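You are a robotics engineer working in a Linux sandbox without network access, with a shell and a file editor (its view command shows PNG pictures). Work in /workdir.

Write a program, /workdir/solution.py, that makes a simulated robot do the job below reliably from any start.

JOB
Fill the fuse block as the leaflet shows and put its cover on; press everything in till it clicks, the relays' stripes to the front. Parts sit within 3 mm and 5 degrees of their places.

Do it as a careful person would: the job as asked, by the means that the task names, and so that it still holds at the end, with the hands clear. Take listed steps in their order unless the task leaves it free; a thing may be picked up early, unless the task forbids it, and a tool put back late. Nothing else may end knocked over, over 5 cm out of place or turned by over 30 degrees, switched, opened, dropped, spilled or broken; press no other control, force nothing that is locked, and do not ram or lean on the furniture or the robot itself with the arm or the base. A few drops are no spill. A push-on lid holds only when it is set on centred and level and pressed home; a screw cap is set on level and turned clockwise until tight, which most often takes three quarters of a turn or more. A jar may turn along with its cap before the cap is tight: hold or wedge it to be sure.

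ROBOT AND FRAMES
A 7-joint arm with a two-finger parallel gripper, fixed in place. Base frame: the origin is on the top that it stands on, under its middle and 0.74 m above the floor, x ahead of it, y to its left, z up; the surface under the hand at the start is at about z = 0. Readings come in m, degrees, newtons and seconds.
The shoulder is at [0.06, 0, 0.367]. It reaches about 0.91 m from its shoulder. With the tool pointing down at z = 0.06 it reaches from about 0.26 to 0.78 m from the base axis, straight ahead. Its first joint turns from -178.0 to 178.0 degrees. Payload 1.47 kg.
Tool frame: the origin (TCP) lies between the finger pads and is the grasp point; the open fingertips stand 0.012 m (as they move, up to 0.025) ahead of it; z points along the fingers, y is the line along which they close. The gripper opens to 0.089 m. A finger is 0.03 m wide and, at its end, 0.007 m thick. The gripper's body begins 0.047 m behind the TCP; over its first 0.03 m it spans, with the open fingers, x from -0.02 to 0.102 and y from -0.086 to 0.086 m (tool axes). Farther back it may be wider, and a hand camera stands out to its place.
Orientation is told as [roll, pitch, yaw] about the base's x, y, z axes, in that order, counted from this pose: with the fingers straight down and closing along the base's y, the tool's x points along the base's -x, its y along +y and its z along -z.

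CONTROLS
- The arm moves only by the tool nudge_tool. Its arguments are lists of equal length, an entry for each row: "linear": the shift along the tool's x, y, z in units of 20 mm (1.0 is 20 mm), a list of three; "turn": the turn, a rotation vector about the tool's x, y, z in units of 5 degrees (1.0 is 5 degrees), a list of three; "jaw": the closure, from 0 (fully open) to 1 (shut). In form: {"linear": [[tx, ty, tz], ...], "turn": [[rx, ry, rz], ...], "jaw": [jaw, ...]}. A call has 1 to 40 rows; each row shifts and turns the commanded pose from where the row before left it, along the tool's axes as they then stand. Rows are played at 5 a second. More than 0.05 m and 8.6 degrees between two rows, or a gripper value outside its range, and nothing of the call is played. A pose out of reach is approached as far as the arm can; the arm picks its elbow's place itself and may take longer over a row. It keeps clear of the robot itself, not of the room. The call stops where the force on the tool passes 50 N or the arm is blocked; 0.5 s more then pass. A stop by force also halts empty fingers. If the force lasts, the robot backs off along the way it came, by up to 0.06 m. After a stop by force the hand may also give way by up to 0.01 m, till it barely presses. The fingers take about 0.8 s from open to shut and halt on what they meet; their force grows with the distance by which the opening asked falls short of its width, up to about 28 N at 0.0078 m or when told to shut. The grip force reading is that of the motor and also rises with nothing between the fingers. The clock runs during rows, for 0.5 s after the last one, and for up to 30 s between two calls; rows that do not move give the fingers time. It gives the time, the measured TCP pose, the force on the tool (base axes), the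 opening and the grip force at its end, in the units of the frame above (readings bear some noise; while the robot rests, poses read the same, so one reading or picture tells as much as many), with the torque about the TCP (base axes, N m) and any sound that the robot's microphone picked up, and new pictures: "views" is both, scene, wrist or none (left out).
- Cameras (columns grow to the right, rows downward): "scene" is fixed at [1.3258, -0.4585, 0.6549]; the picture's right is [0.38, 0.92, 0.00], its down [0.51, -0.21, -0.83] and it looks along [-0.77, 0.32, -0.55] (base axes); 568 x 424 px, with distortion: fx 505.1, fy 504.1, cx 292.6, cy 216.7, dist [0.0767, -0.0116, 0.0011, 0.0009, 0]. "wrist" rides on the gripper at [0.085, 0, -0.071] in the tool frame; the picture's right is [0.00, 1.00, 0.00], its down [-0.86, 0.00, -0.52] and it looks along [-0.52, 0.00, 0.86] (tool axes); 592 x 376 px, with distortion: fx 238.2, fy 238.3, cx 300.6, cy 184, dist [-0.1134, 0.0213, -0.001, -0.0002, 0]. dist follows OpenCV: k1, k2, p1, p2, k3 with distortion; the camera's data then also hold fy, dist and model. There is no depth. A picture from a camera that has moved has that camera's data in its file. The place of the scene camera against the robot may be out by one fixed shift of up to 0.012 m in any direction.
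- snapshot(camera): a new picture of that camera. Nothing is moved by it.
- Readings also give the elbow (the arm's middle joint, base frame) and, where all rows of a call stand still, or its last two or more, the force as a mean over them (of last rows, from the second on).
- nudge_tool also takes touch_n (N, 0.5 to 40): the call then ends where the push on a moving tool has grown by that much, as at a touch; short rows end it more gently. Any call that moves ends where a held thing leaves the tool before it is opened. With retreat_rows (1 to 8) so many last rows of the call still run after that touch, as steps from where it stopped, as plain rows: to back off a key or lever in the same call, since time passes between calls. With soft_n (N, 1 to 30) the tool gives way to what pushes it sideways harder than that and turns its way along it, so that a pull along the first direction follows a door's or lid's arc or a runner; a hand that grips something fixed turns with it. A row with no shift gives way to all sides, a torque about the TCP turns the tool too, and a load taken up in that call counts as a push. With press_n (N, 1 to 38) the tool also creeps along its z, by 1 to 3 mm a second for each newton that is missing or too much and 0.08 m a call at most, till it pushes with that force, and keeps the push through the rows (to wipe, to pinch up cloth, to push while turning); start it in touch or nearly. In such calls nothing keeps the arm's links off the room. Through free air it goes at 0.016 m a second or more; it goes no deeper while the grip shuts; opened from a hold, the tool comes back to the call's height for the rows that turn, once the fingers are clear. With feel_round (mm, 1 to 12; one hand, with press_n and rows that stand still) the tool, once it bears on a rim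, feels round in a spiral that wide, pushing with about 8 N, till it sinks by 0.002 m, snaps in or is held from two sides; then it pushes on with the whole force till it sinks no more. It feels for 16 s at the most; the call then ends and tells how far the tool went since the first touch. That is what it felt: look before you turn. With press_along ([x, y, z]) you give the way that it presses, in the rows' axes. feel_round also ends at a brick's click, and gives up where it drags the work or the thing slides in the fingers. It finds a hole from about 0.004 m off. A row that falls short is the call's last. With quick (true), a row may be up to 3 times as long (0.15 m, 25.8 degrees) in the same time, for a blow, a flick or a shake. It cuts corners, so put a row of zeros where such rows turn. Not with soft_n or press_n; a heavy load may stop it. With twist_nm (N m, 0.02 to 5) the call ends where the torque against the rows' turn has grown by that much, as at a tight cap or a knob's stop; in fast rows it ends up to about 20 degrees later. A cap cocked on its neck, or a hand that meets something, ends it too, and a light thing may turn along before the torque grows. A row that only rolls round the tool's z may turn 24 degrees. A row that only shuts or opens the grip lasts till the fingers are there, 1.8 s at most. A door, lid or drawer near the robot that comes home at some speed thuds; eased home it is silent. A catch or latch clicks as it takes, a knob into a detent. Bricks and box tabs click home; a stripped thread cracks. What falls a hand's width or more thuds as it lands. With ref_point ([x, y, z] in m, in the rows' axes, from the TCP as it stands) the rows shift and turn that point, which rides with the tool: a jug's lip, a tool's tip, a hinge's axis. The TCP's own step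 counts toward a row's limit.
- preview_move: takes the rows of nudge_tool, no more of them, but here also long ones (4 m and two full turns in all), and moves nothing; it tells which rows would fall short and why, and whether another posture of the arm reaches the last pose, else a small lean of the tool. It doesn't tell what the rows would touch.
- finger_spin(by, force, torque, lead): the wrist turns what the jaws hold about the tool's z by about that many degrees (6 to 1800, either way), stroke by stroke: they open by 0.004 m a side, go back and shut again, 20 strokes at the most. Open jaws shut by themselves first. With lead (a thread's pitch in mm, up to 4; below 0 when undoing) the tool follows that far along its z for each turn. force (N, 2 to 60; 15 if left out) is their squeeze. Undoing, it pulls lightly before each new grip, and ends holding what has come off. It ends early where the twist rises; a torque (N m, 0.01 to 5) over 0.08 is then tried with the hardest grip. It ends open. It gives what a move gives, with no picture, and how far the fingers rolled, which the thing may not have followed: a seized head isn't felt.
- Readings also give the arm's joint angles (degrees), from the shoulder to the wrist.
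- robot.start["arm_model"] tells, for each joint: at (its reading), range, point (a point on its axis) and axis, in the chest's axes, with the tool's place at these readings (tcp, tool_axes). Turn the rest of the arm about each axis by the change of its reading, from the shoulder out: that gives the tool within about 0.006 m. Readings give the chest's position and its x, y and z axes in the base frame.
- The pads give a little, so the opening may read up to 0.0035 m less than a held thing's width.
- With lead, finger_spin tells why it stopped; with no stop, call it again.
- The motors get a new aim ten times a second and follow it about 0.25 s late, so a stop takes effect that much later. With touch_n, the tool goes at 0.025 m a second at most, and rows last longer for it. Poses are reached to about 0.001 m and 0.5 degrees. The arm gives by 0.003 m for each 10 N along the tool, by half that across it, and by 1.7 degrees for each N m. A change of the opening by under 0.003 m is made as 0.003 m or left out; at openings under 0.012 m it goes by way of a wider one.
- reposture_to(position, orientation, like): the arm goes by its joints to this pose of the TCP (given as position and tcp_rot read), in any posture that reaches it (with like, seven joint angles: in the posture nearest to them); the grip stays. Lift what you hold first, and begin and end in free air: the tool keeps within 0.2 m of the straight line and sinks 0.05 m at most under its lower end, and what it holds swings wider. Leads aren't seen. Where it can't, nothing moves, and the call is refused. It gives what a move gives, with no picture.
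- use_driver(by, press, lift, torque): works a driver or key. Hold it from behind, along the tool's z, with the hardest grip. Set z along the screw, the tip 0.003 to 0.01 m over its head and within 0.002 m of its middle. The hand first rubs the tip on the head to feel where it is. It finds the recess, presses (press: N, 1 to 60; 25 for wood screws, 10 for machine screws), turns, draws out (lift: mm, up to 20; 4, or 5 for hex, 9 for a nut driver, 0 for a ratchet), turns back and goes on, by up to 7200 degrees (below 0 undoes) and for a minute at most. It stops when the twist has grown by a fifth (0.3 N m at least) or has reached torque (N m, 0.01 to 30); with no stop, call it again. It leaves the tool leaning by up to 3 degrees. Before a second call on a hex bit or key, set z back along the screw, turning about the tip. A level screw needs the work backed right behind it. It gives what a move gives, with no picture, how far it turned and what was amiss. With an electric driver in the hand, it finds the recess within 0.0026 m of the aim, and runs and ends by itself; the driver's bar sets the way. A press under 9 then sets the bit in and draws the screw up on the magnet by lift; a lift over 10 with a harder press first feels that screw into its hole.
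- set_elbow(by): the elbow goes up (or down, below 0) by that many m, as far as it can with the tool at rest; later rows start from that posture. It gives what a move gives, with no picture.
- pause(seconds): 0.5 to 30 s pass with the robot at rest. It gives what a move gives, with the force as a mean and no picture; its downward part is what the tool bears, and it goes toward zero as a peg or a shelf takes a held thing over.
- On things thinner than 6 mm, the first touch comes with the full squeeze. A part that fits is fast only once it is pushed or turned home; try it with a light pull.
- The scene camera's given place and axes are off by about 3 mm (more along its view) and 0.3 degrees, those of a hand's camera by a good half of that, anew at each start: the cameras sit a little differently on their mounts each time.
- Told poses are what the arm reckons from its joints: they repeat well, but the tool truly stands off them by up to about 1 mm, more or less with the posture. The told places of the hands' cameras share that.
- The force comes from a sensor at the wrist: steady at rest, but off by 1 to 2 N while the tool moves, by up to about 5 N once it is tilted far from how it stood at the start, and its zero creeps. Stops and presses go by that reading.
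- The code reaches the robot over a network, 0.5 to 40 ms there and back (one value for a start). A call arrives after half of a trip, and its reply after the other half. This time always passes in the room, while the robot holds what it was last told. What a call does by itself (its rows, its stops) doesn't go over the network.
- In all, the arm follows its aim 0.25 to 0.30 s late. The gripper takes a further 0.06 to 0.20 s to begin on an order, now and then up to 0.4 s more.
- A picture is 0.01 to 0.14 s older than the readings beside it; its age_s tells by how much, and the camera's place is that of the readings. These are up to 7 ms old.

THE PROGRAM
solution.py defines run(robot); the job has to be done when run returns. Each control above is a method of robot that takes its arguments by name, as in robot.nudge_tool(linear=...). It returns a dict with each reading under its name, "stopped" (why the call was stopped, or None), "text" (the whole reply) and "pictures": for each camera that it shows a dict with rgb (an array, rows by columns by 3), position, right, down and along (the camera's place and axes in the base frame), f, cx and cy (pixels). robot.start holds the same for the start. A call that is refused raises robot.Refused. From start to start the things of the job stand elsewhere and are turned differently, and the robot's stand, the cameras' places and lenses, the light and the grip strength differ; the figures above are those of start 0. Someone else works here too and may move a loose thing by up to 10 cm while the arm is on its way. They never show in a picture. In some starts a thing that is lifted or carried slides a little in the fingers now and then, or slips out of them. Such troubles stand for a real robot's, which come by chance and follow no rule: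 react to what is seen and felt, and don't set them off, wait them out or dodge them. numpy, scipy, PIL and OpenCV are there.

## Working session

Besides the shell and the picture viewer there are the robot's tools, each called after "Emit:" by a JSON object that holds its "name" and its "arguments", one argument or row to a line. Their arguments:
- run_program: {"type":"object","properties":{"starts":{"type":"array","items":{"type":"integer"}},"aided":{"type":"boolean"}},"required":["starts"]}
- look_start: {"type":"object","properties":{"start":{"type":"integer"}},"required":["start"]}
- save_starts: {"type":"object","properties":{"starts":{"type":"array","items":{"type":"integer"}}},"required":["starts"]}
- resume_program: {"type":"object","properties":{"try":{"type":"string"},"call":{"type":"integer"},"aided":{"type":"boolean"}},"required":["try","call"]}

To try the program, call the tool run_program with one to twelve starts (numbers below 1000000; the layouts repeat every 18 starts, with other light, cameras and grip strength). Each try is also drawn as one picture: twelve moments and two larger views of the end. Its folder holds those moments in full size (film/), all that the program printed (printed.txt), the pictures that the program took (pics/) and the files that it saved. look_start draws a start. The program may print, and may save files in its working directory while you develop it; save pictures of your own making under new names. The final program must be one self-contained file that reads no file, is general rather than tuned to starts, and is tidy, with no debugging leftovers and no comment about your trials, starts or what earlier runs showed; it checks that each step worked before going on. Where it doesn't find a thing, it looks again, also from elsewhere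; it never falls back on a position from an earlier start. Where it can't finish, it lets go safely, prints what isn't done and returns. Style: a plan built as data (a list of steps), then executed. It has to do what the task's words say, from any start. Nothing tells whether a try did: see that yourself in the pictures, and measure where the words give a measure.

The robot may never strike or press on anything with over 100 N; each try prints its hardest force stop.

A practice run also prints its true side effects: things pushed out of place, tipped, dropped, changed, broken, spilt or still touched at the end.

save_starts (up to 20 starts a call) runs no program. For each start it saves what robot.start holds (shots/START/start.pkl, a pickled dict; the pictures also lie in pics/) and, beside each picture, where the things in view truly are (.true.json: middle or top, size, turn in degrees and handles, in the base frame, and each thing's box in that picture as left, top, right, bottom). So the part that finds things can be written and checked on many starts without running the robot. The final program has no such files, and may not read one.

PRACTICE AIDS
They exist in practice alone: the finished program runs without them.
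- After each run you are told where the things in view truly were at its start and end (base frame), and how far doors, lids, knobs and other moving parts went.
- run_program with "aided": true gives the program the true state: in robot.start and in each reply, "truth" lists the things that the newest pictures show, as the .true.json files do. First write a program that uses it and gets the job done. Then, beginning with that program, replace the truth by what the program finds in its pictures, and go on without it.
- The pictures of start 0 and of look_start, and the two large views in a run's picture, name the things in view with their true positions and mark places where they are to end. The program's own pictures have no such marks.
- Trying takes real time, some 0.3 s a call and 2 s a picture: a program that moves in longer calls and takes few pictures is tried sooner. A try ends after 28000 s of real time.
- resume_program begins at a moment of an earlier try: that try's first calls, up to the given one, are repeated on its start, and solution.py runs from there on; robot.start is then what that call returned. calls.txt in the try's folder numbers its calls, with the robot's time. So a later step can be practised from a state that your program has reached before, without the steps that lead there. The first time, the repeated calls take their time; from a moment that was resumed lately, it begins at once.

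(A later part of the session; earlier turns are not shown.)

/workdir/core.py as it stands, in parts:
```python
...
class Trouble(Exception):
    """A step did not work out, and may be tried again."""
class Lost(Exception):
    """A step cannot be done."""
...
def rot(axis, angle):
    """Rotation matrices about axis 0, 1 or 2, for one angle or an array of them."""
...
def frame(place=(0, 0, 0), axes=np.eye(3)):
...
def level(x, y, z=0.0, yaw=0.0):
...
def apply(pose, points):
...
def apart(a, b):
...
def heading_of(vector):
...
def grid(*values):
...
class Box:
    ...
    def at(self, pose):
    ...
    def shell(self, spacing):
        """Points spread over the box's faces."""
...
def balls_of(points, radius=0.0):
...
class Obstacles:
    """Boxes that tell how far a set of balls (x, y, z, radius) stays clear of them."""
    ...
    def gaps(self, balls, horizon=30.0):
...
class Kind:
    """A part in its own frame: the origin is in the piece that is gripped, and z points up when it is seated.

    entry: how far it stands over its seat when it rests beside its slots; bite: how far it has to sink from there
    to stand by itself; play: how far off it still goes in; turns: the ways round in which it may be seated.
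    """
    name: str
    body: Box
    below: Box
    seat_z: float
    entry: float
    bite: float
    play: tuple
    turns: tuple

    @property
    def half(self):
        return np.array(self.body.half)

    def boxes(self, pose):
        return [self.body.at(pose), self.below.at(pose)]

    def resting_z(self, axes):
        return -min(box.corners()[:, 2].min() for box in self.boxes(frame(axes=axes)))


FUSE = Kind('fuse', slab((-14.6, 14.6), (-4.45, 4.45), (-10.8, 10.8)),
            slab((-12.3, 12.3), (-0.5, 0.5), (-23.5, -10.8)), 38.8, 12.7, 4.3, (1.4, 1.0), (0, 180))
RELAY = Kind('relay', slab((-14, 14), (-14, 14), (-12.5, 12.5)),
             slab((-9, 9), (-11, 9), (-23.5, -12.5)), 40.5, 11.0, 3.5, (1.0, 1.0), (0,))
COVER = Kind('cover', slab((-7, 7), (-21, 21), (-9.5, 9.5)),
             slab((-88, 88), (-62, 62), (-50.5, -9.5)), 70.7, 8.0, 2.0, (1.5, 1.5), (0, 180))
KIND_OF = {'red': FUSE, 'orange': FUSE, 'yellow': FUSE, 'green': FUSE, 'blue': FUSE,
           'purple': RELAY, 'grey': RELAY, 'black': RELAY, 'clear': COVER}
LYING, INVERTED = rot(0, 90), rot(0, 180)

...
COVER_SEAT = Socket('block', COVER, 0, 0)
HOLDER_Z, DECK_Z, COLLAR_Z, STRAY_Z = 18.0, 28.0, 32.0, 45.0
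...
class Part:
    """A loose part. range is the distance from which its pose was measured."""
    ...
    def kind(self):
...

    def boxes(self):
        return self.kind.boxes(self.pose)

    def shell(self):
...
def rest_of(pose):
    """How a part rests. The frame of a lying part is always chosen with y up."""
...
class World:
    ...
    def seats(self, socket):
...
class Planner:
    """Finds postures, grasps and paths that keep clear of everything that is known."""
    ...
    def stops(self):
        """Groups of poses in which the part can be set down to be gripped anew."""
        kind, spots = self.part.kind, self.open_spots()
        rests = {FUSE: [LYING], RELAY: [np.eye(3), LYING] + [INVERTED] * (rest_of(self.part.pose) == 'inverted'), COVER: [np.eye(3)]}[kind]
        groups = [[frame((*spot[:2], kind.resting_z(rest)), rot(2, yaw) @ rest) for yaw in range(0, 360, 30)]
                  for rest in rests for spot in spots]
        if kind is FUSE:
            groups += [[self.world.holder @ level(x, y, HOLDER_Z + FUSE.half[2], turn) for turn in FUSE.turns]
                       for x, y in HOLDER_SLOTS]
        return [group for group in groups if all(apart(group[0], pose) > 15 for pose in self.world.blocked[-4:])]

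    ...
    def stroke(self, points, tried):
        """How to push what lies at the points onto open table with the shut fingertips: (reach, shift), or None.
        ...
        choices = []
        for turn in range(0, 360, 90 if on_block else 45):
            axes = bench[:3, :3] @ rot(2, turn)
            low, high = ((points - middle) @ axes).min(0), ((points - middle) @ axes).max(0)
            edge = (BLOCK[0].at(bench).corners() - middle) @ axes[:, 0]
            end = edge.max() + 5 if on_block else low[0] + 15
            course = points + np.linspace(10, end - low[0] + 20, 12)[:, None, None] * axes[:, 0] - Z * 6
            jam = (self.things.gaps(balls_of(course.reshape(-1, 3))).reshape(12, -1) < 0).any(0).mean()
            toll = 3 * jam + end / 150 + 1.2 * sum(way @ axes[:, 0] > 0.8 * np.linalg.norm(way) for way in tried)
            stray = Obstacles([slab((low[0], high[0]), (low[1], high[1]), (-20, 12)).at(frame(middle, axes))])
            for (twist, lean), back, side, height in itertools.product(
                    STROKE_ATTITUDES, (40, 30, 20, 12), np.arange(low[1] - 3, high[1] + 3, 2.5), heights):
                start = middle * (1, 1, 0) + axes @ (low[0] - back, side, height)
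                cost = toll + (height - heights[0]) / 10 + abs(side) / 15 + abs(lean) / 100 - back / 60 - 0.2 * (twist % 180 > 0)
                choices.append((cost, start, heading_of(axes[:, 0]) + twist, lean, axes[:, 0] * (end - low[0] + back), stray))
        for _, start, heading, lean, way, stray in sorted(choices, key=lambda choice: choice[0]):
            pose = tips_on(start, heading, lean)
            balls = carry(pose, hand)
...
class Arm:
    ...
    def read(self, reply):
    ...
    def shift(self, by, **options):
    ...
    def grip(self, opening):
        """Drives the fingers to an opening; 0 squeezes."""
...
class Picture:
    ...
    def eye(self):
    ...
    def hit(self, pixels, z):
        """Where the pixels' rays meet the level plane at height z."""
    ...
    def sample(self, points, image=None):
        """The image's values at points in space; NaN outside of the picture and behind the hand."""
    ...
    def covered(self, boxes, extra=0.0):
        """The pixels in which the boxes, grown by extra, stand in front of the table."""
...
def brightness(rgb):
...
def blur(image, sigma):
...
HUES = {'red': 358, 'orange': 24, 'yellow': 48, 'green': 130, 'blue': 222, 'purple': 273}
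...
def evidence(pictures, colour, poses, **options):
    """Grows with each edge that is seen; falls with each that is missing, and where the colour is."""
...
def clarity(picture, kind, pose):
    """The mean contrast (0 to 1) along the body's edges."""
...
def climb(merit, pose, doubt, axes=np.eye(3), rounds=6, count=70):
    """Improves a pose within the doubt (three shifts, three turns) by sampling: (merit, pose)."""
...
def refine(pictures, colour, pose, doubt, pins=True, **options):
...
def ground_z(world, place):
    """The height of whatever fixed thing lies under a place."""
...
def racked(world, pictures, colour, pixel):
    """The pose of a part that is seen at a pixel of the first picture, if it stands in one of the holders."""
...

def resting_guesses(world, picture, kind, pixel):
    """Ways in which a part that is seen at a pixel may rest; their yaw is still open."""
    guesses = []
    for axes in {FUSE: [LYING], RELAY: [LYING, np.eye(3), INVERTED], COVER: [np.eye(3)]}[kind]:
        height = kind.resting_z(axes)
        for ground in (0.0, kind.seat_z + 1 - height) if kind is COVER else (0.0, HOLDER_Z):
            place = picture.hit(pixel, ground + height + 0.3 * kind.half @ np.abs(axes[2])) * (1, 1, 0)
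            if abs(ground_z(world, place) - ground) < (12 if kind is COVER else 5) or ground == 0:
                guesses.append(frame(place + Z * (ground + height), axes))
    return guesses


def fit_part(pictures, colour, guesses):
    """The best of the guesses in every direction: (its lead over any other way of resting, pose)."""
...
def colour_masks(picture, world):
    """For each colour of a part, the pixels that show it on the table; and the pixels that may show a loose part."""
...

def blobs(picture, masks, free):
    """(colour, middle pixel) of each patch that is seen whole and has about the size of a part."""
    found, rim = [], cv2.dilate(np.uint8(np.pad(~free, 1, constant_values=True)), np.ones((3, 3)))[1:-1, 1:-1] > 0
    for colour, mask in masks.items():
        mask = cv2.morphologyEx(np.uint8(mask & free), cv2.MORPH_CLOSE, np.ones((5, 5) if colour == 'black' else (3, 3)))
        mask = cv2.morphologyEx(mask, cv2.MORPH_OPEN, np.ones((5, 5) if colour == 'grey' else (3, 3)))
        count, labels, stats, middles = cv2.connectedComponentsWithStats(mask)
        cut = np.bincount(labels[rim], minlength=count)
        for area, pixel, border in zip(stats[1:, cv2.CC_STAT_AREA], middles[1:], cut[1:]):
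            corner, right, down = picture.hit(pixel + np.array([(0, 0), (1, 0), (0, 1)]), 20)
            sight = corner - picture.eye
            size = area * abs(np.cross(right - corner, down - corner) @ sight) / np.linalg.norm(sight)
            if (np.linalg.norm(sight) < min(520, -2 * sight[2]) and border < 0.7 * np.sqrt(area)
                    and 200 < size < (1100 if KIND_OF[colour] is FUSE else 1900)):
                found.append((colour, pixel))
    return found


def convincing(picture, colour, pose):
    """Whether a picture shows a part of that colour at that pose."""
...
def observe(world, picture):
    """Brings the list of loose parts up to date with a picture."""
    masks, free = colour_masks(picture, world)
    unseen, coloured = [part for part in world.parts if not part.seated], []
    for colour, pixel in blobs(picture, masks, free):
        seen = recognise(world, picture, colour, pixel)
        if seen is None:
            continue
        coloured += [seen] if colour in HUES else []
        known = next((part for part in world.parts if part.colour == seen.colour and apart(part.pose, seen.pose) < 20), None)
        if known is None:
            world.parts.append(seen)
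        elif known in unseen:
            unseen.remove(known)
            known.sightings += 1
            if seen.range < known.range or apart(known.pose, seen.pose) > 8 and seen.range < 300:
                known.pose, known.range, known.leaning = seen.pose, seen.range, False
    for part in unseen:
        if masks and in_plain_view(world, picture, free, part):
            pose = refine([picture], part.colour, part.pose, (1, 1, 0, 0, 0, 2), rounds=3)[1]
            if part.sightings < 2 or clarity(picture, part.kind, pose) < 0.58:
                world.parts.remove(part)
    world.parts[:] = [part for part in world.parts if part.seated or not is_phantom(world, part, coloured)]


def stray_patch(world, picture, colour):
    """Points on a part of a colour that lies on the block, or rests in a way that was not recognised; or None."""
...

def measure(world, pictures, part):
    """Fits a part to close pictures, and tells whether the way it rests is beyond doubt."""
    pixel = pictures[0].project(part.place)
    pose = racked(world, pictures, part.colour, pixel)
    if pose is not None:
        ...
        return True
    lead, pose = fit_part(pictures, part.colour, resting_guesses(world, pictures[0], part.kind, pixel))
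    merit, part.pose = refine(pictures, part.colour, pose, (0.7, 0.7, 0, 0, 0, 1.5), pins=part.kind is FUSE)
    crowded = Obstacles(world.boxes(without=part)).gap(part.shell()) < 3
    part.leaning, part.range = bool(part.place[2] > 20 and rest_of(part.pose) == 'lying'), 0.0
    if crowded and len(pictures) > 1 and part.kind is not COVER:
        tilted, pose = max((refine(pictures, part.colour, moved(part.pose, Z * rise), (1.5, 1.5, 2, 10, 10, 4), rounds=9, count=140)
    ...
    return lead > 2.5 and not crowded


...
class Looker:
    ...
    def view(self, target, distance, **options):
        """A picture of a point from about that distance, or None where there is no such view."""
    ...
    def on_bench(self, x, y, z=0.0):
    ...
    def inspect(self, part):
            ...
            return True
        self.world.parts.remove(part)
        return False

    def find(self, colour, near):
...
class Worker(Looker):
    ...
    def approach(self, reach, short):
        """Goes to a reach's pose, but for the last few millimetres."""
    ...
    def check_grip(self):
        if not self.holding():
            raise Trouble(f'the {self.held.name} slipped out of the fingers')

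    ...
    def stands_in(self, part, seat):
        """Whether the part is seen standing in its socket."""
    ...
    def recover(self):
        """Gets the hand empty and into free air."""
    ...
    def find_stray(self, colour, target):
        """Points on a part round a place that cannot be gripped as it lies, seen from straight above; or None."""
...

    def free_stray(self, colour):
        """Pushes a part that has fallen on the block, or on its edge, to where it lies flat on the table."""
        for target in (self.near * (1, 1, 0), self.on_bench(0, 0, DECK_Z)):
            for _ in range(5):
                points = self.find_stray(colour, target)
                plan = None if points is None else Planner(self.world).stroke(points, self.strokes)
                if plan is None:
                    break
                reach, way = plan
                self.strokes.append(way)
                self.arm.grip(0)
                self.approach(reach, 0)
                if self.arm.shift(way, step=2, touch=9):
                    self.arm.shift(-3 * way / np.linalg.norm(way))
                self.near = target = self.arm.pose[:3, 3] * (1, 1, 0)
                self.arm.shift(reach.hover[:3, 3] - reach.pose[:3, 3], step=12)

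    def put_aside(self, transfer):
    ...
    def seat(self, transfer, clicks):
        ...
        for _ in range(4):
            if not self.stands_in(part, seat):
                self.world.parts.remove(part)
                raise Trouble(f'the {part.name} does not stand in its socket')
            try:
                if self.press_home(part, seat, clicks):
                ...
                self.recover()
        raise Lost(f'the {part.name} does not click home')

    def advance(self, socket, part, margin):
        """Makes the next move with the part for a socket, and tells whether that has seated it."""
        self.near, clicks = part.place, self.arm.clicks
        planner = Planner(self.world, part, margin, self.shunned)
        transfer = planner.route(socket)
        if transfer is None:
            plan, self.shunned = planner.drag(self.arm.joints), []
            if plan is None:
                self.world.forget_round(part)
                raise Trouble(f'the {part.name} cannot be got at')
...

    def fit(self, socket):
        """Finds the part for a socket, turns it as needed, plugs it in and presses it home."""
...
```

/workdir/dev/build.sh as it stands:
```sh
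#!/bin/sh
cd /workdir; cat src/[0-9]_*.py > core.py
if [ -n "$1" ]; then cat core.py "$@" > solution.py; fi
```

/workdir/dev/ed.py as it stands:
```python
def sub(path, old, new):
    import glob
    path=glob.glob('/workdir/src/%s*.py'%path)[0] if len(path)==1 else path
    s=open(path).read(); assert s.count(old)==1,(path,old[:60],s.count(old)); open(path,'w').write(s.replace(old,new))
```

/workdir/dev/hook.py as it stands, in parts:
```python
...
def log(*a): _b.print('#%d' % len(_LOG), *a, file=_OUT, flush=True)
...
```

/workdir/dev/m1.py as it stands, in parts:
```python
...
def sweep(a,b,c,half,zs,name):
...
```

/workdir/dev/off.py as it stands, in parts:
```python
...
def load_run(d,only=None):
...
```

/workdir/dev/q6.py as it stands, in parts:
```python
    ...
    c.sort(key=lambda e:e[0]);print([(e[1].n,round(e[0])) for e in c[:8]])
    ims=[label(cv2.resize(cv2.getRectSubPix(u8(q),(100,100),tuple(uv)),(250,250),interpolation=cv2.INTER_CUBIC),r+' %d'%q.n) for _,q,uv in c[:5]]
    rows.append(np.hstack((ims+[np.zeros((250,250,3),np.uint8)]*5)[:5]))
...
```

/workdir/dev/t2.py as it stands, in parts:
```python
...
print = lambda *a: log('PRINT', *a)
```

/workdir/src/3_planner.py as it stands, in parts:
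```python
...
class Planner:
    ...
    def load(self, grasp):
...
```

View /workdir/v/a.png

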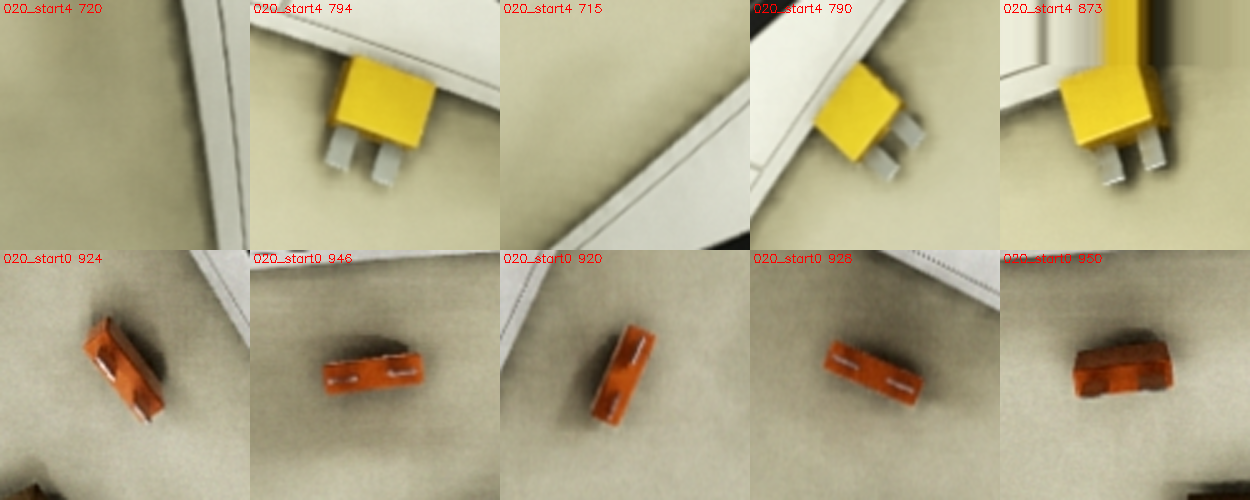

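```bash
cd /workdir; sed -i 's/(100,100),tuple(uv))/(W,W),tuple(uv))/; s/^rows=\[\]/rows=[];import os;W=int(os.environ.get("W",100))/' dev/q6.py; W=280 python dev/q6.py 020_start7:465,-213,60:940:983 020_start13:535,-162,53:1321:1362 020_start15:319,-391,60:1435:1477; grep "DROP clear" runs/020*/out.txt; python - <<'E'
import pickle
for s in (7,13,15):
    D=pickle.load(open(f'runs/020_start{s}/log.pkl','rb'))
    for p in D['pics'][::-1]:
        t=[t for t in p['truth'] or [] if 'cover' in t['name']]
        if t: print({k:v for k,v in t[0].items() if k in('centre','tilt','yaw','foot_top_z','size')});break
E
```

```text
020_start7 [  14.8 -112.5   59.9] leaflet frame [  25.1 -300.5   60. ]
[(943, 231), (953, 289), (980, 303), (947, 303), (959, 348), (978, 375), (949, 376)]
020_start13 [-15.2 -62.   52.9] leaflet frame [-110.9 -266.    53. ]
[(1324, 267), (1355, 283), (1332, 284), (1359, 285), (1328, 292), (1340, 320), (1334, 328), (1330, 343)]
020_start15 [52.5 48.4 60.1] leaflet frame [ -27.7 -140.5   60.1]
[(1474, 233), (1442, 234), (1438, 243), (1454, 263), (1470, 356), (1448, 359), (1472, 371), (1444, 371)]
runs/020_start13/out.txt:#1320 DROP clear cover [ 17.8 -28.4 128.8]
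runs/020_start15/out.txt:#1434 DROP clear cover [ 52.4  49.1 123. ]
runs/020_start7/out.txt:#939 DROP clear cover [ 23.3 -48.5 135.5]
{'centre': [0.465, -0.213, 0.06], 'size': [0.176, 0.124, 0.06], 'yaw': 102.0, 'tilt': 18, 'foot_top_z': [0.0, 0.119]}
{'centre': [0.535, -0.162, 0.053], 'size': [0.176, 0.124, 0.06], 'yaw': 167.0, 'tilt': 24, 'foot_top_z': [0.0, 0.105]}
{'centre': [0.319, -0.391, 0.06], 'size': [0.176, 0.124, 0.06], 'yaw': 0.0, 'tilt': 21, 'foot_top_z': [0.0, 0.119]}
```

View /workdir/v/a.png

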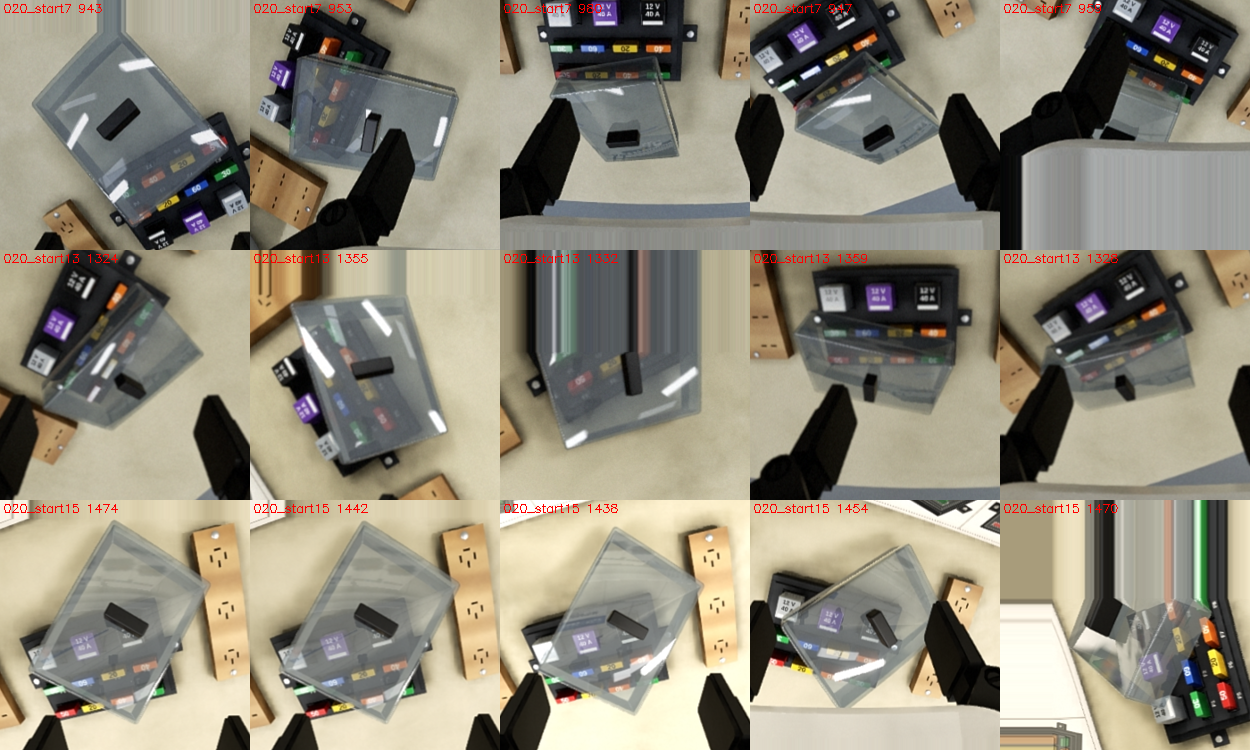

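```bash
cd /workdir; for f in runs/01[3-8]_*/out.txt; do n=$(grep -c " pick " $f); s=$(grep -h "slipped\|not gripped\|does not stand" $f | sed 's/PRINT Trying again: the//; s/out of the fingers//' | tr '\n' ' '); echo "$(basename $(dirname $f)) picks=$n $s"; done | awk '{print}' | grep -v "picks=[0-9]* $" ; cat runs/01[3-8]_*/out.txt | grep -c " pick "; ls -d runs/01[3-8]_* | wc -l
```

```text
014_start0 picks=17 #514 TROUBLE the yellow fuse was not gripped #533 TROUBLE the yellow fuse was not gripped #552 TROUBLE the yellow fuse was not gripped #571 TROUBLE the yellow fuse was not gripped #590 TROUBLE the yellow fuse was not gripped #607 TROUBLE the yellow fuse was not gripped #624 TROUBLE the yellow fuse was not gripped #641 TROUBLE the yellow fuse was not gripped #658 TROUBLE the yellow fuse was not gripped #675 TROUBLE the yellow fuse was not gripped #690 TROUBLE the yellow fuse was not gripped #746 TROUBLE the yellow fuse does not stand in its socket #780 TROUBLE the yellow fuse does not stand in its socket #833 TROUBLE the yellow fuse does not stand in its socket #834 PRINT Stopped: the yellow fuse does not stand in its socket. Not done: fit the fuse in F6, fit the fuse in F7, fit the fuse in F8, put the cover on. 
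014_start12 picks=20 #635 TROUBLE the orange fuse does not stand in its socket #647 TROUBLE the orange fuse was not gripped #704 TROUBLE the orange fuse does not stand in its socket #716 TROUBLE the orange fuse was not gripped #770 TROUBLE the orange fuse does not stand in its socket 
014_start13 picks=13 #312 TROUBLE the blue fuse does not stand in its socket #501 TROUBLE the blue fuse does not stand in its socket #533 TROUBLE the blue fuse was not gripped #546 TROUBLE the blue fuse was not gripped #559 TROUBLE the blue fuse was not gripped #577 TROUBLE the blue fuse was not gripped #590 TROUBLE the blue fuse was not gripped #603 TROUBLE the blue fuse was not gripped #603 PRINT Stopped: the blue fuse was not gripped. Not done: fit the fuse in F2, fit the fuse in F3, fit the fuse in F4, fit the fuse in F5, fit the fuse in F6, fit the fuse in F7, fit the fuse in F8, put the cover on. 
014_start17 picks=14 #261 TROUBLE the green fuse does not stand in its socket #325 TROUBLE the green fuse does not stand in its socket #361 TROUBLE the green fuse was not gripped #596 TROUBLE the blue fuse does not stand in its socket #624 TROUBLE the blue fuse was not gripped #653 TROUBLE the blue fuse was not gripped 
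014_start5 picks=17 #343 TROUBLE the green fuse does not stand in its socket #392 TROUBLE the green fuse does not stand in its socket #406 TROUBLE the green fuse was not gripped #419 TROUBLE the green fuse was not gripped #443 TROUBLE the green fuse slipped  
014_start7 picks=11 #225 TROUBLE the blue fuse does not stand in its socket #237 TROUBLE the blue fuse was not gripped #294 TROUBLE the blue fuse does not stand in its socket #306 TROUBLE the blue fuse was not gripped #320 TROUBLE the blue fuse was not gripped #334 TROUBLE the blue fuse was not gripped #347 TROUBLE the blue fuse was not gripped #360 TROUBLE the blue fuse was not gripped #373 TROUBLE the blue fuse was not gripped 
015_start12 picks=39 #2124  clear cover was not gripped. #2214  clear cover slipped . 
015_start2 picks=29 #1568  clear cover slipped . 
015_start7 picks=33 #1817  clear cover slipped . 
017_start24 picks=27 #319  yellow fuse was not gripped. 
691
38
```

```bash
cd /workdir; grep -h -c "" /dev/null; for f in runs/01[5-8]_*/out.txt; do s=$(grep -h "heard\|PRINT\|DROP" $f | cut -c1-70 | sed 's/PRINT Trying again: the//' | head -8 | tr '\n' '|'); [ -n "$s" ] && echo "$(basename $(dirname $f)) $s"; done | cut -c1-420
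```

```text
0
015_start12 #383  red fuse is no longer where it was.|#634  clear cover did not click home.|#648 heard pop|#701 heard pop|#751 heard pop|#764  clear cover did not find its slots.|#819  clear cover did not click home.|#830  clear cover is no longer where it was.|
015_start13 #179 PRINT Stopped: no loose black relay was found. Not done: fit the |
015_start17 #277  yellow fuse is no longer where it was.|#324  yellow fuse met something on its way down|#758 PRINT Stopped: it took too many tries. Not done: fit the fuse in |
015_start2 #701  clear cover did not click home.|#715 heard pop|#766  clear cover did not click home.|#778 heard pop|#877  clear cover did not find its slots.|#934  clear cover did not click home.|#947  clear cover is no longer where it was.|#958  clear cover is no longer where it was.|
015_start5 #375  arm found no way.|#682  clear cover did not click home.|#693  clear cover is no longer where it was.|#707 heard pop|#758 heard pop|#764 heard pop|#770 heard pop|#776 heard pop|
015_start7 #530  clear cover did not click home.|#544 heard pop|#547  clear cover met something on its way down|#598  clear cover did not click home.|#609  clear cover is no longer where it was.|#620  clear cover is no longer where it was.|#632 heard pop|#635  clear cover met something on its way down|
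016_start1 #504  arm found no way.|#505  arm found no way.|#506  arm found no way.|#507  arm found no way.|#508  arm found no way.|#509  arm found no way.|#510  arm found no way.|#511  arm found no way.|
016_start11 #63  arm found no way.|#68  arm found no way.|#73  arm found no way.|
016_start13 #426  yellow fuse is no longer where it was.|
016_start17 #538  yellow fuse did not find its slots.|
016_start2 #107  arm was stopped: the held thing left the |#131  arm found no way.|#144  arm was stopped: the held thing left the |#525  orange fuse did not find its slots.|
016_start8 #269  orange fuse is no longer where it was.|
017_start18 #305  orange fuse is no longer where it was.|#609  arm was stopped: the held thing left the |
017_start19 #211  hand met something on its way down.|#221  hand met something on its way down.|
017_start21 #214  blue fuse cannot be got at.|#217  blue fuse cannot be got at.|#220  blue fuse cannot be got at.|#223  blue fuse cannot be got at.|#226  blue fuse cannot be got at.|#229  blue fuse cannot be got at.|#232  blue fuse cannot be got at.|#235  blue fuse cannot be got at.|
017_start24 #319  yellow fuse was not gripped.|#331  yellow fuse is no longer where it was.|#399  arm found no way.|#424  arm found no way.|#442  arm found no way.|#467  arm found no way.|#492  arm found no way.|#510  arm found no way.|
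018_start20 #589  clear cover is no longer where it was.|
018_start23 #342  arm found no way.|
018_start25 #487  clear cover is no longer where it was.|
018_start33 #147  arm was stopped: the held thing left the |#375  red fuse is no longer where it was.|#572 PRINT Stopped: no loose green fuse was found. Not done: fit the f|
018_start34 #197  blue fuse is no longer where it was.|
018_start35 #77 PRINT Stopped: no loose grey relay was found. Not done: fit the re|
```

```bash
cd /workdir; dev/build.sh; cat > dev/u1.py <<'E'
from off import *
EDGE=rot(1,90)
def up(pics,colour,px):
    gs=[]
    for axes in (INVERTED,EDGE):
        h=FUSE.resting_z(axes);place=pics[0].hit(px,h+0.3*FUSE.half@np.abs(axes[2]))*(1,1,0);gs.append(frame(place+Z*h,axes))
    pose=fit_part(pics,colour,gs)[1]
    return refine(pics,colour,pose,(0.7,0.7,0,0,0,1.5),pins=False)
for run,sel in (('020_start9',lambda e:405<e['n']<640),('020_start0',lambda e:918<e['n']<952),('018_start23',0),('018_start26',0),('018_start29',0),('018_start20',0),('018_start28',0)):
    D=load_run('runs/'+run,lambda e:e['tag']=='inspect' and (not sel or sel(e)));w=D['world'];out=[]
    for p in D['pictures']:
        m,free=colour_masks(p,w)
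        bs=[(c,px) for c,px in blobs(p,m,free) if KIND_OF[c] is FUSE and np.linalg.norm(px-(296,150))<(130 if not sel else 80)]
        for c,px in bs:
            if racked(w,[p],c,px) is not None or ground_z(w,p.hit(px,40))>20: continue
            lead,pose=fit_part([p],c,resting_guesses(w,p,FUSE,px));m1,pose=refine([p],c,pose,(0.7,0.7,0,0,0,1.5),pins=True)
            m2,p2=up([p],c,px);out.append((round(m2-m1,1),p.n,c[:2],convincing(p,c,pose),convincing(p,c,p2)))
    print(run,len(out),[(a,n,c,int(x),int(y)) for a,n,c,x,y in sorted(out)[::-1][:(16 if sel else 4)]])
E
time python dev/u1.py
```

```text
020_start9 43 [(21.9, 525, 'bl', 1, 1), (21.9, 521, 'bl', 1, 1), (21.7, 454, 'bl', 0, 1), (21.6, 574, 'bl', 1, 1), (21.5, 552, 'bl', 0, 1), (21.4, 434, 'bl', 1, 1), (21.2, 505, 'bl', 0, 1), (20.7, 515, 'bl', 1, 1), (20.6, 635, 'bl', 1, 1), (20.6, 546, 'bl', 1, 1), (20.6, 513, 'bl', 1, 1), (20.6, 511, 'bl', 1, 1), (20.5, 548, 'bl', 1, 1), (20.2, 491, 'bl', 1, 1), (20.0, 519, 'bl', 1, 1), (19.9, 542, 'bl', 1, 1)]
020_start0 7 [(27.1, 924, 'or', 0, 1), (25.3, 948, 'or', 1, 1), (24.0, 920, 'or', 1, 1), (23.0, 928, 'or', 0, 1), (22.9, 946, 'or', 1, 1), (22.3, 950, 'or', 1, 1), (22.1, 922, 'or', 1, 1)]
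018_start23 21 [(-8.6, 106, 'gr', 1, 0), (-8.8, 365, 're', 1, 1), (-9.3, 509, 'gr', 1, 0), (-9.4, 72, 'gr', 1, 0)]
018_start26 16 [(-9.2, 143, 'gr', 1, 0), (-9.5, 126, 'gr', 1, 0), (-9.9, 472, 'gr', 1, 0), (-9.9, 179, 'bl', 1, 0)]
018_start29 18 [(-8.8, 250, 'bl', 1, 0), (-9.0, 395, 're', 1, 0), (-9.3, 180, 'gr', 1, 0), (-9.5, 163, 'gr', 1, 0)]
018_start20 22 [(-3.9, 74, 'gr', 1, 1), (-6.5, 228, 'or', 1, 0), (-7.7, 190, 'gr', 1, 0), (-8.4, 323, 'gr', 1, 1)]
018_start28 17 [(-9.0, 266, 'bl', 1, 1), (-9.2, 405, 're', 1, 1), (-9.3, 559, 'gr', 1, 0), (-9.8, 188, 'gr', 1, 0)]
real	0m38.075s
user	0m37.274s
sys	0m1.540s
```

```bash
cd /workdir/dev && cat > e25.py <<'E'
from ed import sub
sub('2',"LYING, INVERTED = rot(0, 90), rot(0, 180)","""STANDING, LYING, INVERTED, ON_EDGE = np.eye(3), rot(0, 90), rot(0, 180), rot(1, 90)
USUAL_RESTS = {FUSE: [LYING], RELAY: [LYING, STANDING, INVERTED], COVER: [STANDING]}""")
sub('2','''    def boxes(self):
        return self.kind.boxes(self.pose)
''','''    @property
    def upended(self):
        """Whether it is a fuse that stands on its head or on its edge."""
        return self.kind is FUSE and (self.pose[2, 2] < -0.7 or abs(self.pose[2, 0]) > 0.7)

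    def boxes(self):
        return self.kind.boxes(self.pose)
''')
sub('3',"rests = {FUSE: [LYING], RELAY: [np.eye(3), LYING] + [INVERTED] * (rest_of(self.part.pose) == 'inverted'), COVER: [np.eye(3)]}[kind]",
"""rests = [STANDING] * (kind is not FUSE) + [LYING] * (kind is not COVER)
        rests += [INVERTED] * (rest_of(self.part.pose) == 'inverted')""")
sub('6','''def resting_guesses(world, picture, kind, pixel):
    """Ways in which a part that is seen at a pixel may rest; their yaw is still open."""
    guesses = []
    for axes in {FUSE: [LYING], RELAY: [LYING, np.eye(3), INVERTED], COVER: [np.eye(3)]}[kind]:
''','''def resting_guesses(world, picture, kind, pixel, upended=False):
    """Ways in which a part that is seen at a pixel may rest; their yaw is still open."""
    guesses = []
    for axes in USUAL_RESTS[kind] + [INVERTED, ON_EDGE] * upended:
''')
sub('6',"    lead, pose = fit_part(pictures, part.colour, resting_guesses(world, pictures[0], part.kind, pixel))\n",
"""    guesses = resting_guesses(world, pictures[0], part.kind, pixel, upended=part.kind is FUSE)
    lead, pose = fit_part(pictures, part.colour, guesses)
""")
sub('6',"if crowded and len(pictures) > 1 and part.kind is not COVER:","if crowded and len(pictures) > 1 and part.kind is not COVER and not part.upended:")
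sub('6','''def blobs(picture, masks, free):
    """(colour, middle pixel) of each patch that is seen whole and has about the size of a part."""
    found, rim = [], cv2.dilate(np.uint8(np.pad(~free, 1, constant_values=True)), np.ones((3, 3)))[1:-1, 1:-1] > 0
    for colour, mask in masks.items():
''','''def blobs(world, picture, masks, free):
    """(colour, middle pixel) of each patch that is seen whole and has about the size of a part."""
    found, furniture = [], picture.covered(world.furniture(), 3) & ~picture.hand
    for colour, mask in masks.items():
        hidden = np.pad(~(free | furniture) if colour in HUES else ~free, 1, constant_values=True)
        rim = cv2.dilate(np.uint8(hidden), np.ones((3, 3)))[1:-1, 1:-1] > 0
''')
sub('6',"in blobs(picture, masks, free):","in blobs(world, picture, masks, free):")
sub('3',"""            toll = 3 * jam + end / 150 + 1.2 * sum(way @ axes[:, 0] > 0.8 * np.linalg.norm(way) for way in tried)
""","""            toll = 3 * jam + (end / 150 if on_block else (high[0] - low[0]) / 15)
            toll += 1.2 * sum(way @ axes[:, 0] > 0.8 * np.linalg.norm(way) for way in tried)
""")
sub('8','''    def free_stray(self, colour):
        """Pushes a part that has fallen on the block, or on its edge, to where it lies flat on the table."""
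        for target in (self.near * (1, 1, 0), self.on_bench(0, 0, DECK_Z)):
            for _ in range(5):
                points = self.find_stray(colour, target)
                plan = None if points is None else Planner(self.world).stroke(points, self.strokes)
                if plan is None:
                    break
                reach, way = plan
                self.strokes.append(way)
                self.arm.grip(0)
                self.approach(reach, 0)
                if self.arm.shift(way, step=2, touch=9):
                    self.arm.shift(-3 * way / np.linalg.norm(way))
                self.near = target = self.arm.pose[:3, 3] * (1, 1, 0)
                self.arm.shift(reach.hover[:3, 3] - reach.pose[:3, 3], step=12)
''','''    def sweep(self, points):
        """Pushes what lies at the points over, or toward open table, and tells whether there was a way to do it."""
        plan = Planner(self.world).stroke(points, self.strokes)
        if plan:
            reach, way = plan
            self.strokes.append(way)
            self.arm.grip(0)
            self.approach(reach, 0)
            if self.arm.shift(way, step=2, touch=9):
                self.arm.shift(-3 * way / np.linalg.norm(way))
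            self.near = self.arm.pose[:3, 3] * (1, 1, 0)
            self.arm.shift(reach.hover[:3, 3] - reach.pose[:3, 3], step=12)
        return plan is not None

    def free_stray(self, colour):
        """Pushes a part that has fallen on the block, or into a corner, to where it lies flat on the table."""
        for target in (self.near * (1, 1, 0), self.on_bench(0, 0, DECK_Z)):
            for _ in range(5):
                points = self.find_stray(colour, target)
                if points is None or not self.sweep(points):
                    break
                target = self.near
''')
sub('8','''        self.near, clicks = part.place, self.arm.clicks
        planner''','''        self.near, clicks = part.place, self.arm.clicks
        if part.upended:
            self.world.parts.remove(part)
            if not self.sweep(part.kind.body.at(part.pose).shell(5)):
                raise Trouble(f'the {part.name} cannot be tipped over')
            return False
        planner''')
sub('8','''            if not self.stands_in(part, seat):
                self.world.parts.remove(part)
                raise Trouble(f'the {part.name} does not stand in its socket')
            try:''','''            if not self.stands_in(part, seat):
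                break
            try:''')
sub('8',"""        raise Lost(f'the {part.name} does not click home')
""","""        self.world.parts.remove(part)
        raise Trouble(f'the {part.name} is not seated')
""")
# leaning cover
sub('6','''def measure(world, pictures, part):''','''def leaning_cover(pictures, near):
    """The pose of a cover that has fallen on something, from its dark handle and its edges; or None."""
    points = grid(range(-140, 141, 4), range(-140, 141, 4), range(50, 111, 5)) + near * (1, 1, 0)
    darkness = []
    for picture in pictures:
        light = np.log(brightness(picture.rgb) + 10)
        darkness.append(picture.sample(points.reshape(-1, 13, 3), blur(light, 14) - blur(light, 3)).ravel())
    darkness = np.sort(np.nan_to_num(darkness, nan=0.25), axis=0)[:2].sum(0)
    fits = []
    for _ in range(4):
        place = points[darkness.argmax()]
        darkness[np.linalg.norm(points - place, axis=1) < 30] = -np.inf
        for yaw in range(0, 180, 30):
            pose = level(*place, yaw)
            for sigma, doubt in ((4.0, (4, 4, 6, 14, 14, 12)), (2.0, (2, 2, 3, 5, 5, 4)), (0.8, (1, 1, 1.5, 2, 2, 1.5))):
                merit, pose = climb(lambda poses: evidence(pictures, 'clear', poses, sigma=sigma), pose, doubt, count=140)
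            fits.append((merit, pose))
    pose = max(fits, key=lambda fit: fit[0])[1]
    return pose if sum(convincing(picture, 'clear', pose) for picture in pictures) > 1 else None


def measure(world, pictures, part):''')
E
python e25.py; cd ..; dev/build.sh; cat > dev/u2.py <<'E'
from off import *
import core
for run,ns,near in (('020_start7',(943,953,980,947),(23,-48)),('020_start13',(1324,1355,1359,1328),(18,-28)),('020_start15',(1474,1438,1454,1470),(52,49))):
    D=load_run('runs/'+run,lambda e:e['n'] in ns);w=D['world']
    T=[t for p in D['pictures'] for t in p.truth if 'cover' in t['name']][0]
    for k in (4,3):
        pics=D['pictures'][:k];t=time.time();pose=leaning_cover(pics,apply(w.bench,(*near,0)))
        print(run,k,'%.1fs'%(time.time()-t),pose is not None and (apply(pose,(0,0,-20.5))-np.array(T['centre'])*1e3,np.degrees(np.arccos(pose[2,2])),T['tilt'],heading_of(pose[:,0])-T['yaw'],[round(clarity(p,COVER,pose),2) for p in pics]))
E
python dev/u2.py
```

```text
020_start7 4 5.3s (array([ 0.3, -0.5, -0.9]), np.float64(18.207793039746043), 18, 0.5689903866010297, [0.77, 0.75, 0.76, 0.76])
020_start7 3 4.0s (array([ 0.1, -0.5, -1. ]), np.float64(18.345337947575306), 18, 0.51864964289922, [0.76, 0.75, 0.77])
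020_start13 4 5.3s (array([ 0.3,  0.3, -0.9]), np.float64(24.476561539020853), 24, -1.0613659721433066, [0.69, 0.69, 0.71, 0.69])
020_start13 3 3.8s (array([ 0.1,  0.4, -0.7]), np.float64(24.50459257696537), 24, -0.6412526537857559, [0.69, 0.68, 0.72])
020_start15 4 5.7s (array([-0.6,  1.1, -1.6]), np.float64(20.29976946988798), 21, 0.1364143759366412, [0.68, 0.72, 0.63, 0.71])
020_start15 3 4.2s (array([-111.3,   30.6,  -22.8]), np.float64(46.3800897972224), 21, -10.915903205659001, [0.55, 0.56, 0.53])
```

```bash
cd /workdir/dev && cat > e26.py <<'E'
from ed import sub
sub('6',"def leaning_cover(pictures, near):","def leaning_cover(world, pictures, near):")
sub('6',"""    fits = []
    for _ in range(4):
        place = points[darkness.argmax()]""","""    darkness[Obstacles(world.boxes()).gaps(balls_of(points)) < 12] = -np.inf
    fits = []
    for _ in range(5):
        place = points[darkness.argmax()]""")
sub('6',"    return pose if sum(convincing(picture, 'clear', pose) for picture in pictures) > 1 else None\n",
"""    clear = sum(clarity(picture, COVER, pose) > 0.6 for picture in pictures)
    return pose if clear >= 2 and rest_of(pose) == 'standing' else None
""")
sub('7','''    def find(self, colour, near):''','''    def find_leaning_cover(self, near):
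        """The cover if it lies askew on something round a place, else None."""
        self.world.parts = [part for part in self.world.parts if part.kind is not COVER]
        views = (self.view(near * (1, 1, 0) + Z * 60, 260, headings=side + np.array([0, 25, -25]), slants=(15, 30))
                 for side in (0, 90, 180, 270))
        pictures = list(filter(None, views))
        pose = leaning_cover(self.world, pictures, near) if len(pictures) > 1 else None
        if pose is None:
            return None
        cover = Part('clear', pose, 0.0, 2, leaning=True)
        self.world.parts.append(cover)
        seated = min(apart(pose, seat) for seat in self.world.seats(COVER_SEAT)) < 6
        return cover if pose[2, 3] > COVER.resting_z(STANDING) + 4 and not seated else None

    def find(self, colour, near):''')
sub('8','''                if troubled:
                    self.recover()
                    if socket.kind is not COVER:
                        self.free_stray(colour)
                troubled, part = False, self.find(colour, self.near)
''','''                part = self.find_again(colour) if troubled else self.find(colour, self.near)
                troubled = False
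''')
sub('8','''    def put_aside(self, transfer):''','''    def find_again(self, colour):
        """Finds a part after something went wrong, when it may lie anyhow."""
        self.recover()
        if KIND_OF[colour] is COVER:
            return self.find_leaning_cover(self.near) or self.find(colour, self.near)
        self.free_stray(colour)
        return self.find(colour, self.near)

    def put_aside(self, transfer):''')
E
python e26.py; cd ..; dev/build.sh; sed -i 's/leaning_cover(pics/leaning_cover(state_of(run,ns[0])[1].__class__(w.bench,w.holder,w.leaflet,w.white,[p for p in state_of(run,ns[0])[1].parts if p.seated]),pics/' dev/u2.py; python dev/u2.py; grep -n "leaning" src/*.py
```

```text
020_start7 4 7.5s (array([ 0.3, -0.5, -0.9]), np.float64(18.207793039746043), 18, 0.5689903866010297, [0.77, 0.75, 0.76, 0.76])
020_start7 3 5.6s (array([ 0.1, -0.5, -1. ]), np.float64(18.345337947575306), 18, 0.51864964289922, [0.76, 0.75, 0.77])
020_start13 4 7.5s (array([ 0.3,  0.3, -0.9]), np.float64(24.476561539020853), 24, -1.0613659721433066, [0.69, 0.69, 0.71, 0.69])
020_start13 3 5.7s (array([ 0.1,  0.4, -0.7]), np.float64(24.50459257696537), 24, -0.6412526537857559, [0.69, 0.68, 0.72])
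020_start15 4 7.0s (array([-0.6,  1.1, -1.6]), np.float64(20.29976946988798), 21, 0.1364143759366412, [0.68, 0.72, 0.63, 0.71])
020_start15 3 5.8s False
src/2_models.py:85:    leaning: bool = False
src/3_planner.py:276:            for depth in range(self.part.leaning, 4):
src/6_parts.py:291:                known.pose, known.range, known.leaning = seen.pose, seen.range, False
src/6_parts.py:327:def leaning_cover(world, pictures, near):
src/6_parts.py:355:        part.pose, part.leaning = pose, False
src/6_parts.py:361:    part.leaning, part.range = bool(part.place[2] > 20 and rest_of(part.pose) == 'lying'), 0.0
src/6_parts.py:366:            part.pose, part.leaning = pose, True
src/7_worker.py:147:    def find_leaning_cover(self, near):
src/7_worker.py:153:        pose = leaning_cover(self.world, pictures, near) if len(pictures) > 1 else None
src/7_worker.py:156:        cover = Part('clear', pose, 0.0, 2, leaning=True)
src/8_handling.py:65:        if part.kind is not COVER and not part.leaning and rest_of(pose) == 'lying':
src/8_handling.py:95:        part.pose, part.range, part.sightings, part.leaning = self.held_pose(), np.inf, 2, False
src/8_handling.py:242:            return self.find_leaning_cover(self.near) or self.find(colour, self.near)
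```

```bash
cd /workdir; sed -n '/^#252 DROP/,/^#560/p' runs/020_start4/out.txt | grep "DROP\|find_stray [a-z]\|swept\|inspect" | cut -c1-100 | awk '{printf "%s%s", $0, (/find_stray/ ? "  " : "\n")}' | sed 's/find_stray //; s/  */ /g' | head -30; echo;  sed -n '/^#217 DROP/,/^#600/p' runs/020_start15/out.txt | grep "DROP\|find_stray [a-z]\|swept\|inspect" | cut -c1-100 | awk '{printf "%s%s", $0, (/find_stray/ ? "  " : "\n")}' | sed 's/find_stray //; s/  */ /g' | head -30
```

```text
#252 DROP black relay [ 10.3 -36.3 100.8]
#258 black [17.5 17.9 45.1] [45.1 50.8 45.1] #263 swept STOPPED [33.1 20.8 66.6] F [-1. -1. 0.9]
#270 black [17.8 32.1 45.1] [45.4 55.8 45.1] #274 swept STOPPED [32.8 57.5 59.1] F [1.1 1.4 0.6]
#281 black [18.8 32. 45.1] [45.8 55.3 45.1] #285 swept STOPPED [31. 17.7 62.1] F [-0.3 -0.3 0.2]
#292 black [18.2 31.1 45.1] [45.7 54.9 45.1] #297 swept STOPPED [32.9 55.5 59.7] F [0.3 2.1 0.9]
#304 black [18.5 30.8 45.1] [46.7 56.4 45.1] #309 swept STOPPED [52.2 61.8 71.9] F [0.4 0.7 0.5]
#316 black [-35.3 31.7 45.1] [-18.3 55.7 45.1] #321 swept [-28.3 71.3 71.3] F [ 0.3 -0.1 -0.1]
#327 black [18.8 32. 45.1] [44.8 56.3 45.1] #332 swept STOPPED [43.3 60.4 68.8] F [-0.3 1.8 2.4]
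#339 black [18.7 33. 45.1] [45.6 56.4 45.1] #344 swept STOPPED [30.8 56.1 58.7] F [0.7 1.7 1.2]
#351 black [18.3 31.9 45.1] [43.6 55.8 45.1] #355 swept STOPPED [30.7 16.5 60. ] F [-1.9 -1. 0.9]
#362 black [17.3 31.1 45.1] [46. 55.1 45.1] #369 swept [-97.8 58.4 70.2] F [-0.1 -0.3 0.5]
#408 black [19.4 31.2 45.1] [42.1 56.4 45.1] #413 swept STOPPED [31.9 57.3 59.3] F [1.2 1.2 0.8]
#420 black [18. 30.3 45.1] [43.3 56.6 45.1] #425 swept STOPPED [42.5 58.5 71.9] F [0.1 1.6 1.2]
#432 black [17.9 32.3 45.1] [44.5 55.8 45.1] #436 swept STOPPED [32.5 16.1 59.9] F [-1.4 -0.7 0.8]
#443 black [18.4 32. 45.1] [45.5 55.4 45.1] #448 swept STOPPED [30.8 57. 59.9] F [1.7 2.5 2.1]
#455 black [17.9 31.1 45.1] [43.8 56.1 45.1] #459 swept STOPPED [53.7 59.6 69.3] F [0.3 0.1 0.6]
#466 black [-36.3 30.7 45.1] [-19. 55.6 45.1] #471 swept [-98.6 59.5 70.3] F [-0.2 -0.1 -0.2]
#477 black [-36.8 33.1 45.1] [-18. 55.6 45.1] #481 swept [-27.2 71.1 68.6] F [-0.2 0.1 0.1]
#487 black [-35.2 32.6 45.1] [-17.9 56.3 45.1] #492 swept [-97.8 59.7 67.7] F [-0.2 0.2 -0.2]
#498 black [-36.4 29.2 45.1] [-18. 56.3 45.1] #505 swept [-26.3 -71.8 68.4] F [0.1 0. 0. ]
#511 inspect True black lying [ -92.1 -217.9 14.1] err [-0.1 0.4 0. ]
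#528 inspect True black standing [-239.7 -219.6 23.6] err [ 0.7 -0.3 0. ]

#217 DROP black relay [-39.9 -29.7 120.2]
#223 black [-36.6 27.7 45.1] [-18.9 55.5 45.1] #233 find_stray black [-36.3 29. 45.1] [-18.7 55.1 45.1] #238 swept STOPPED [-26.7 52.5 70.6] F [-0.3 0.5 1. ]
#245 black [-35.6 27.2 45.1] [-17.5 55.3 45.1] #250 swept [-26.7 71.5 68.5] F [0.2 0.3 0. ]
#256 black [-36.3 31.1 45.1] [-17.6 55. 45.1] #263 swept [-26.5 -72.7 69.2] F [ 0.4 -0.2 -0.6]
#269 black [-36.4 27. 45.1] [-18.9 54.1 45.1] #274 swept [-28.4 71.2 71.5] F [-0.2 -0.2 -0.3]
#280 black [-35.4 29.8 45.1] [-19. 55.6 45.1] #287 swept [-28.6 -72.5 71. ] F [0. 0. 0.]
#293 black [-36.3 27.5 45.1] [-18.3 55.6 45.1] #298 swept [-98.3 59.3 70.4] F [0. 0.3 0. ]
#304 black [-35. 27.8 45.1] [-22.1 51.6 45.1] #309 swept [-26.3 71.3 69. ] F [-0.4 -0.1 0.1]
#315 black [-35.8 31.1 45.1] [-18.2 55.1 45.1] #320 swept STOPPED [-26.7 35.8 69.8] F [-0.5 -0.2 0.9]
#327 black [-35.3 28.4 45.1] [-18.7 56. 45.1] #334 swept STOPPED [91.6 58.3 71.4] F [-0.7 -0.2 -0.2]
#341 black [-36.2 25.8 45.1] [-18.7 51.9 45.1] #346 swept [-25.6 69.5 71.3] F [-0.5 0. 0.3]
#390 black [-36.2 28.2 45.1] [-18.1 54.8 45.1] #395 swept [-97.6 58.5 70.6] F [0.1 0.2 0.3]
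#401 black [-35.3 28.6 45.1] [-23.2 53.2 45.1] #408 swept [92.2 40.7 81.4] F [-0.1 0.2 0. ]
#414 black [-36.7 26.3 45.1] [-18.6 51.4 45.1] #421 swept [-27.2 -67.7 69.4] F [-0.1 0.3 -0.2]
#427 black [-34.6 27.7 45.1] [-18.3 55.6 45.1] #432 swept [-98.3 58.9 70.5] F [-0.5 0. -0.1]
#438 black [-35.2 28.4 45.1] [-22.7 52.3 45.1] #443 swept [-27.2 72.5 68.6] F [ 0.2 0. -0.1]
#449 black [-35.1 29.6 45.1] [-17.4 55.6 45.1] #456 swept [92.1 57. 72.3] F [0.2 0.6 0.1]
#462 black [-35.4 25.8 45.1] [-18.5 52.6 45.1] #469 swept [-28.4 -66.8 71.3] F [-0.2 0.1 0.3]
#475 black [-36.3 26.4 45.1] [-18.8 54.6 45.1] #480 swept [-98.7 58.2 71. ] F [-0.1 0.6 -0.1]
#486 black [-34.8 28.2 45.1] [-21.9 52.3 45.1] #491 swept [-26.2 72.1 68.8] F [-0.3 0.1 0.1]
#497 black [-35.4 31.2 45.1] [-18.4 56.4 45.1] #504 swept STOPPED [91.7 59.1 71.5] F [-0.2 -0.1 0.1]
#548 black [-48.3 -10. 45.1] [-24.1 23.5 45.1] #553 swept [-95.8 4. 59. ] F [-0.2 0. -0.2]
#563 inspect True black lying [-125.4 -30.1 14.1] err [0.1 1.1 0. ]
#579 inspect True black lying [-220.5 -240.6 14.1] err [0.8 0.5 0. ]
#596 inspect True black standing [-220.2 -240.5 23.6] err [-0.1 0.6 0. ]
```

```bash
cd /workdir/dev && cat > e27.py <<'E'
from ed import sub
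sub('6','''def stray_patch(world, picture, colour):
    """Points on a part of a colour that lies on the block, or rests in a way that was not recognised; or None."""
''','''def stray_patch(world, picture, colour, swept):
    """Points on a part of a colour that lies on the block, or rests in a way that was not recognised; or None.

    swept: places where such a patch was pushed before. One that is still there may only be a shadow.
    """
''')
sub('6',"    best, most = None, 70.0\n","    best, most = None, 0.0\n")
sub('6',"""        if area > most and sight[2] > 0.75 * np.linalg.norm(sight) and (on_block or np.ptp(points, axis=0).max() < 45):
            best, most = points[::1 + len(points) // 60], area
""","""        merit = area / 3 ** sum(np.linalg.norm(points.mean(0) - place) < 8 for place in swept)
        likely = area > 70 and sight[2] > 0.75 * np.linalg.norm(sight) and (on_block or np.ptp(points, axis=0).max() < 45)
        if likely and merit > most:
            best, most = points[::1 + len(points) // 60], merit
""")
sub('8',"""            known = colour not in HUES and any(part.colour == colour and not part.seated for part in self.world.parts)
            points = stray_patch(self.world, picture, colour) if picture and not known else None
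""","""            known = colour not in HUES and any(part.colour == colour and not part.seated for part in self.world.parts)
            swept = [place for place, _ in self.strokes]
            points = stray_patch(self.world, picture, colour, swept) if picture and not known else None
""")
sub('8',"stroke(points, self.strokes)","stroke(points, [way for _, way in self.strokes])")
sub('8',"self.strokes.append(way)","self.strokes.append((points.mean(0), way))")
sub('8','''        if KIND_OF[colour] is COVER:
            return self.find_leaning_cover(self.near) or self.find(colour, self.near)
        self.free_stray(colour)
        return self.find(colour, self.near)
''','''        if KIND_OF[colour] is COVER:
            return self.find_leaning_cover(self.near) or self.find(colour, self.near)
        part = None if colour in HUES else self.find(colour, self.near)
        if part is None:
            self.free_stray(colour)
        return part or self.find(colour, self.near)
''')
E
python e27.py; cd ..; dev/build.sh dev/hook.py dev/t2.py; python -c "import ast;ast.parse(open('solution.py').read())"; python -m pyflakes core.py 2>&1 | head
```

```text
python3.13: No module named pyflakes
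```

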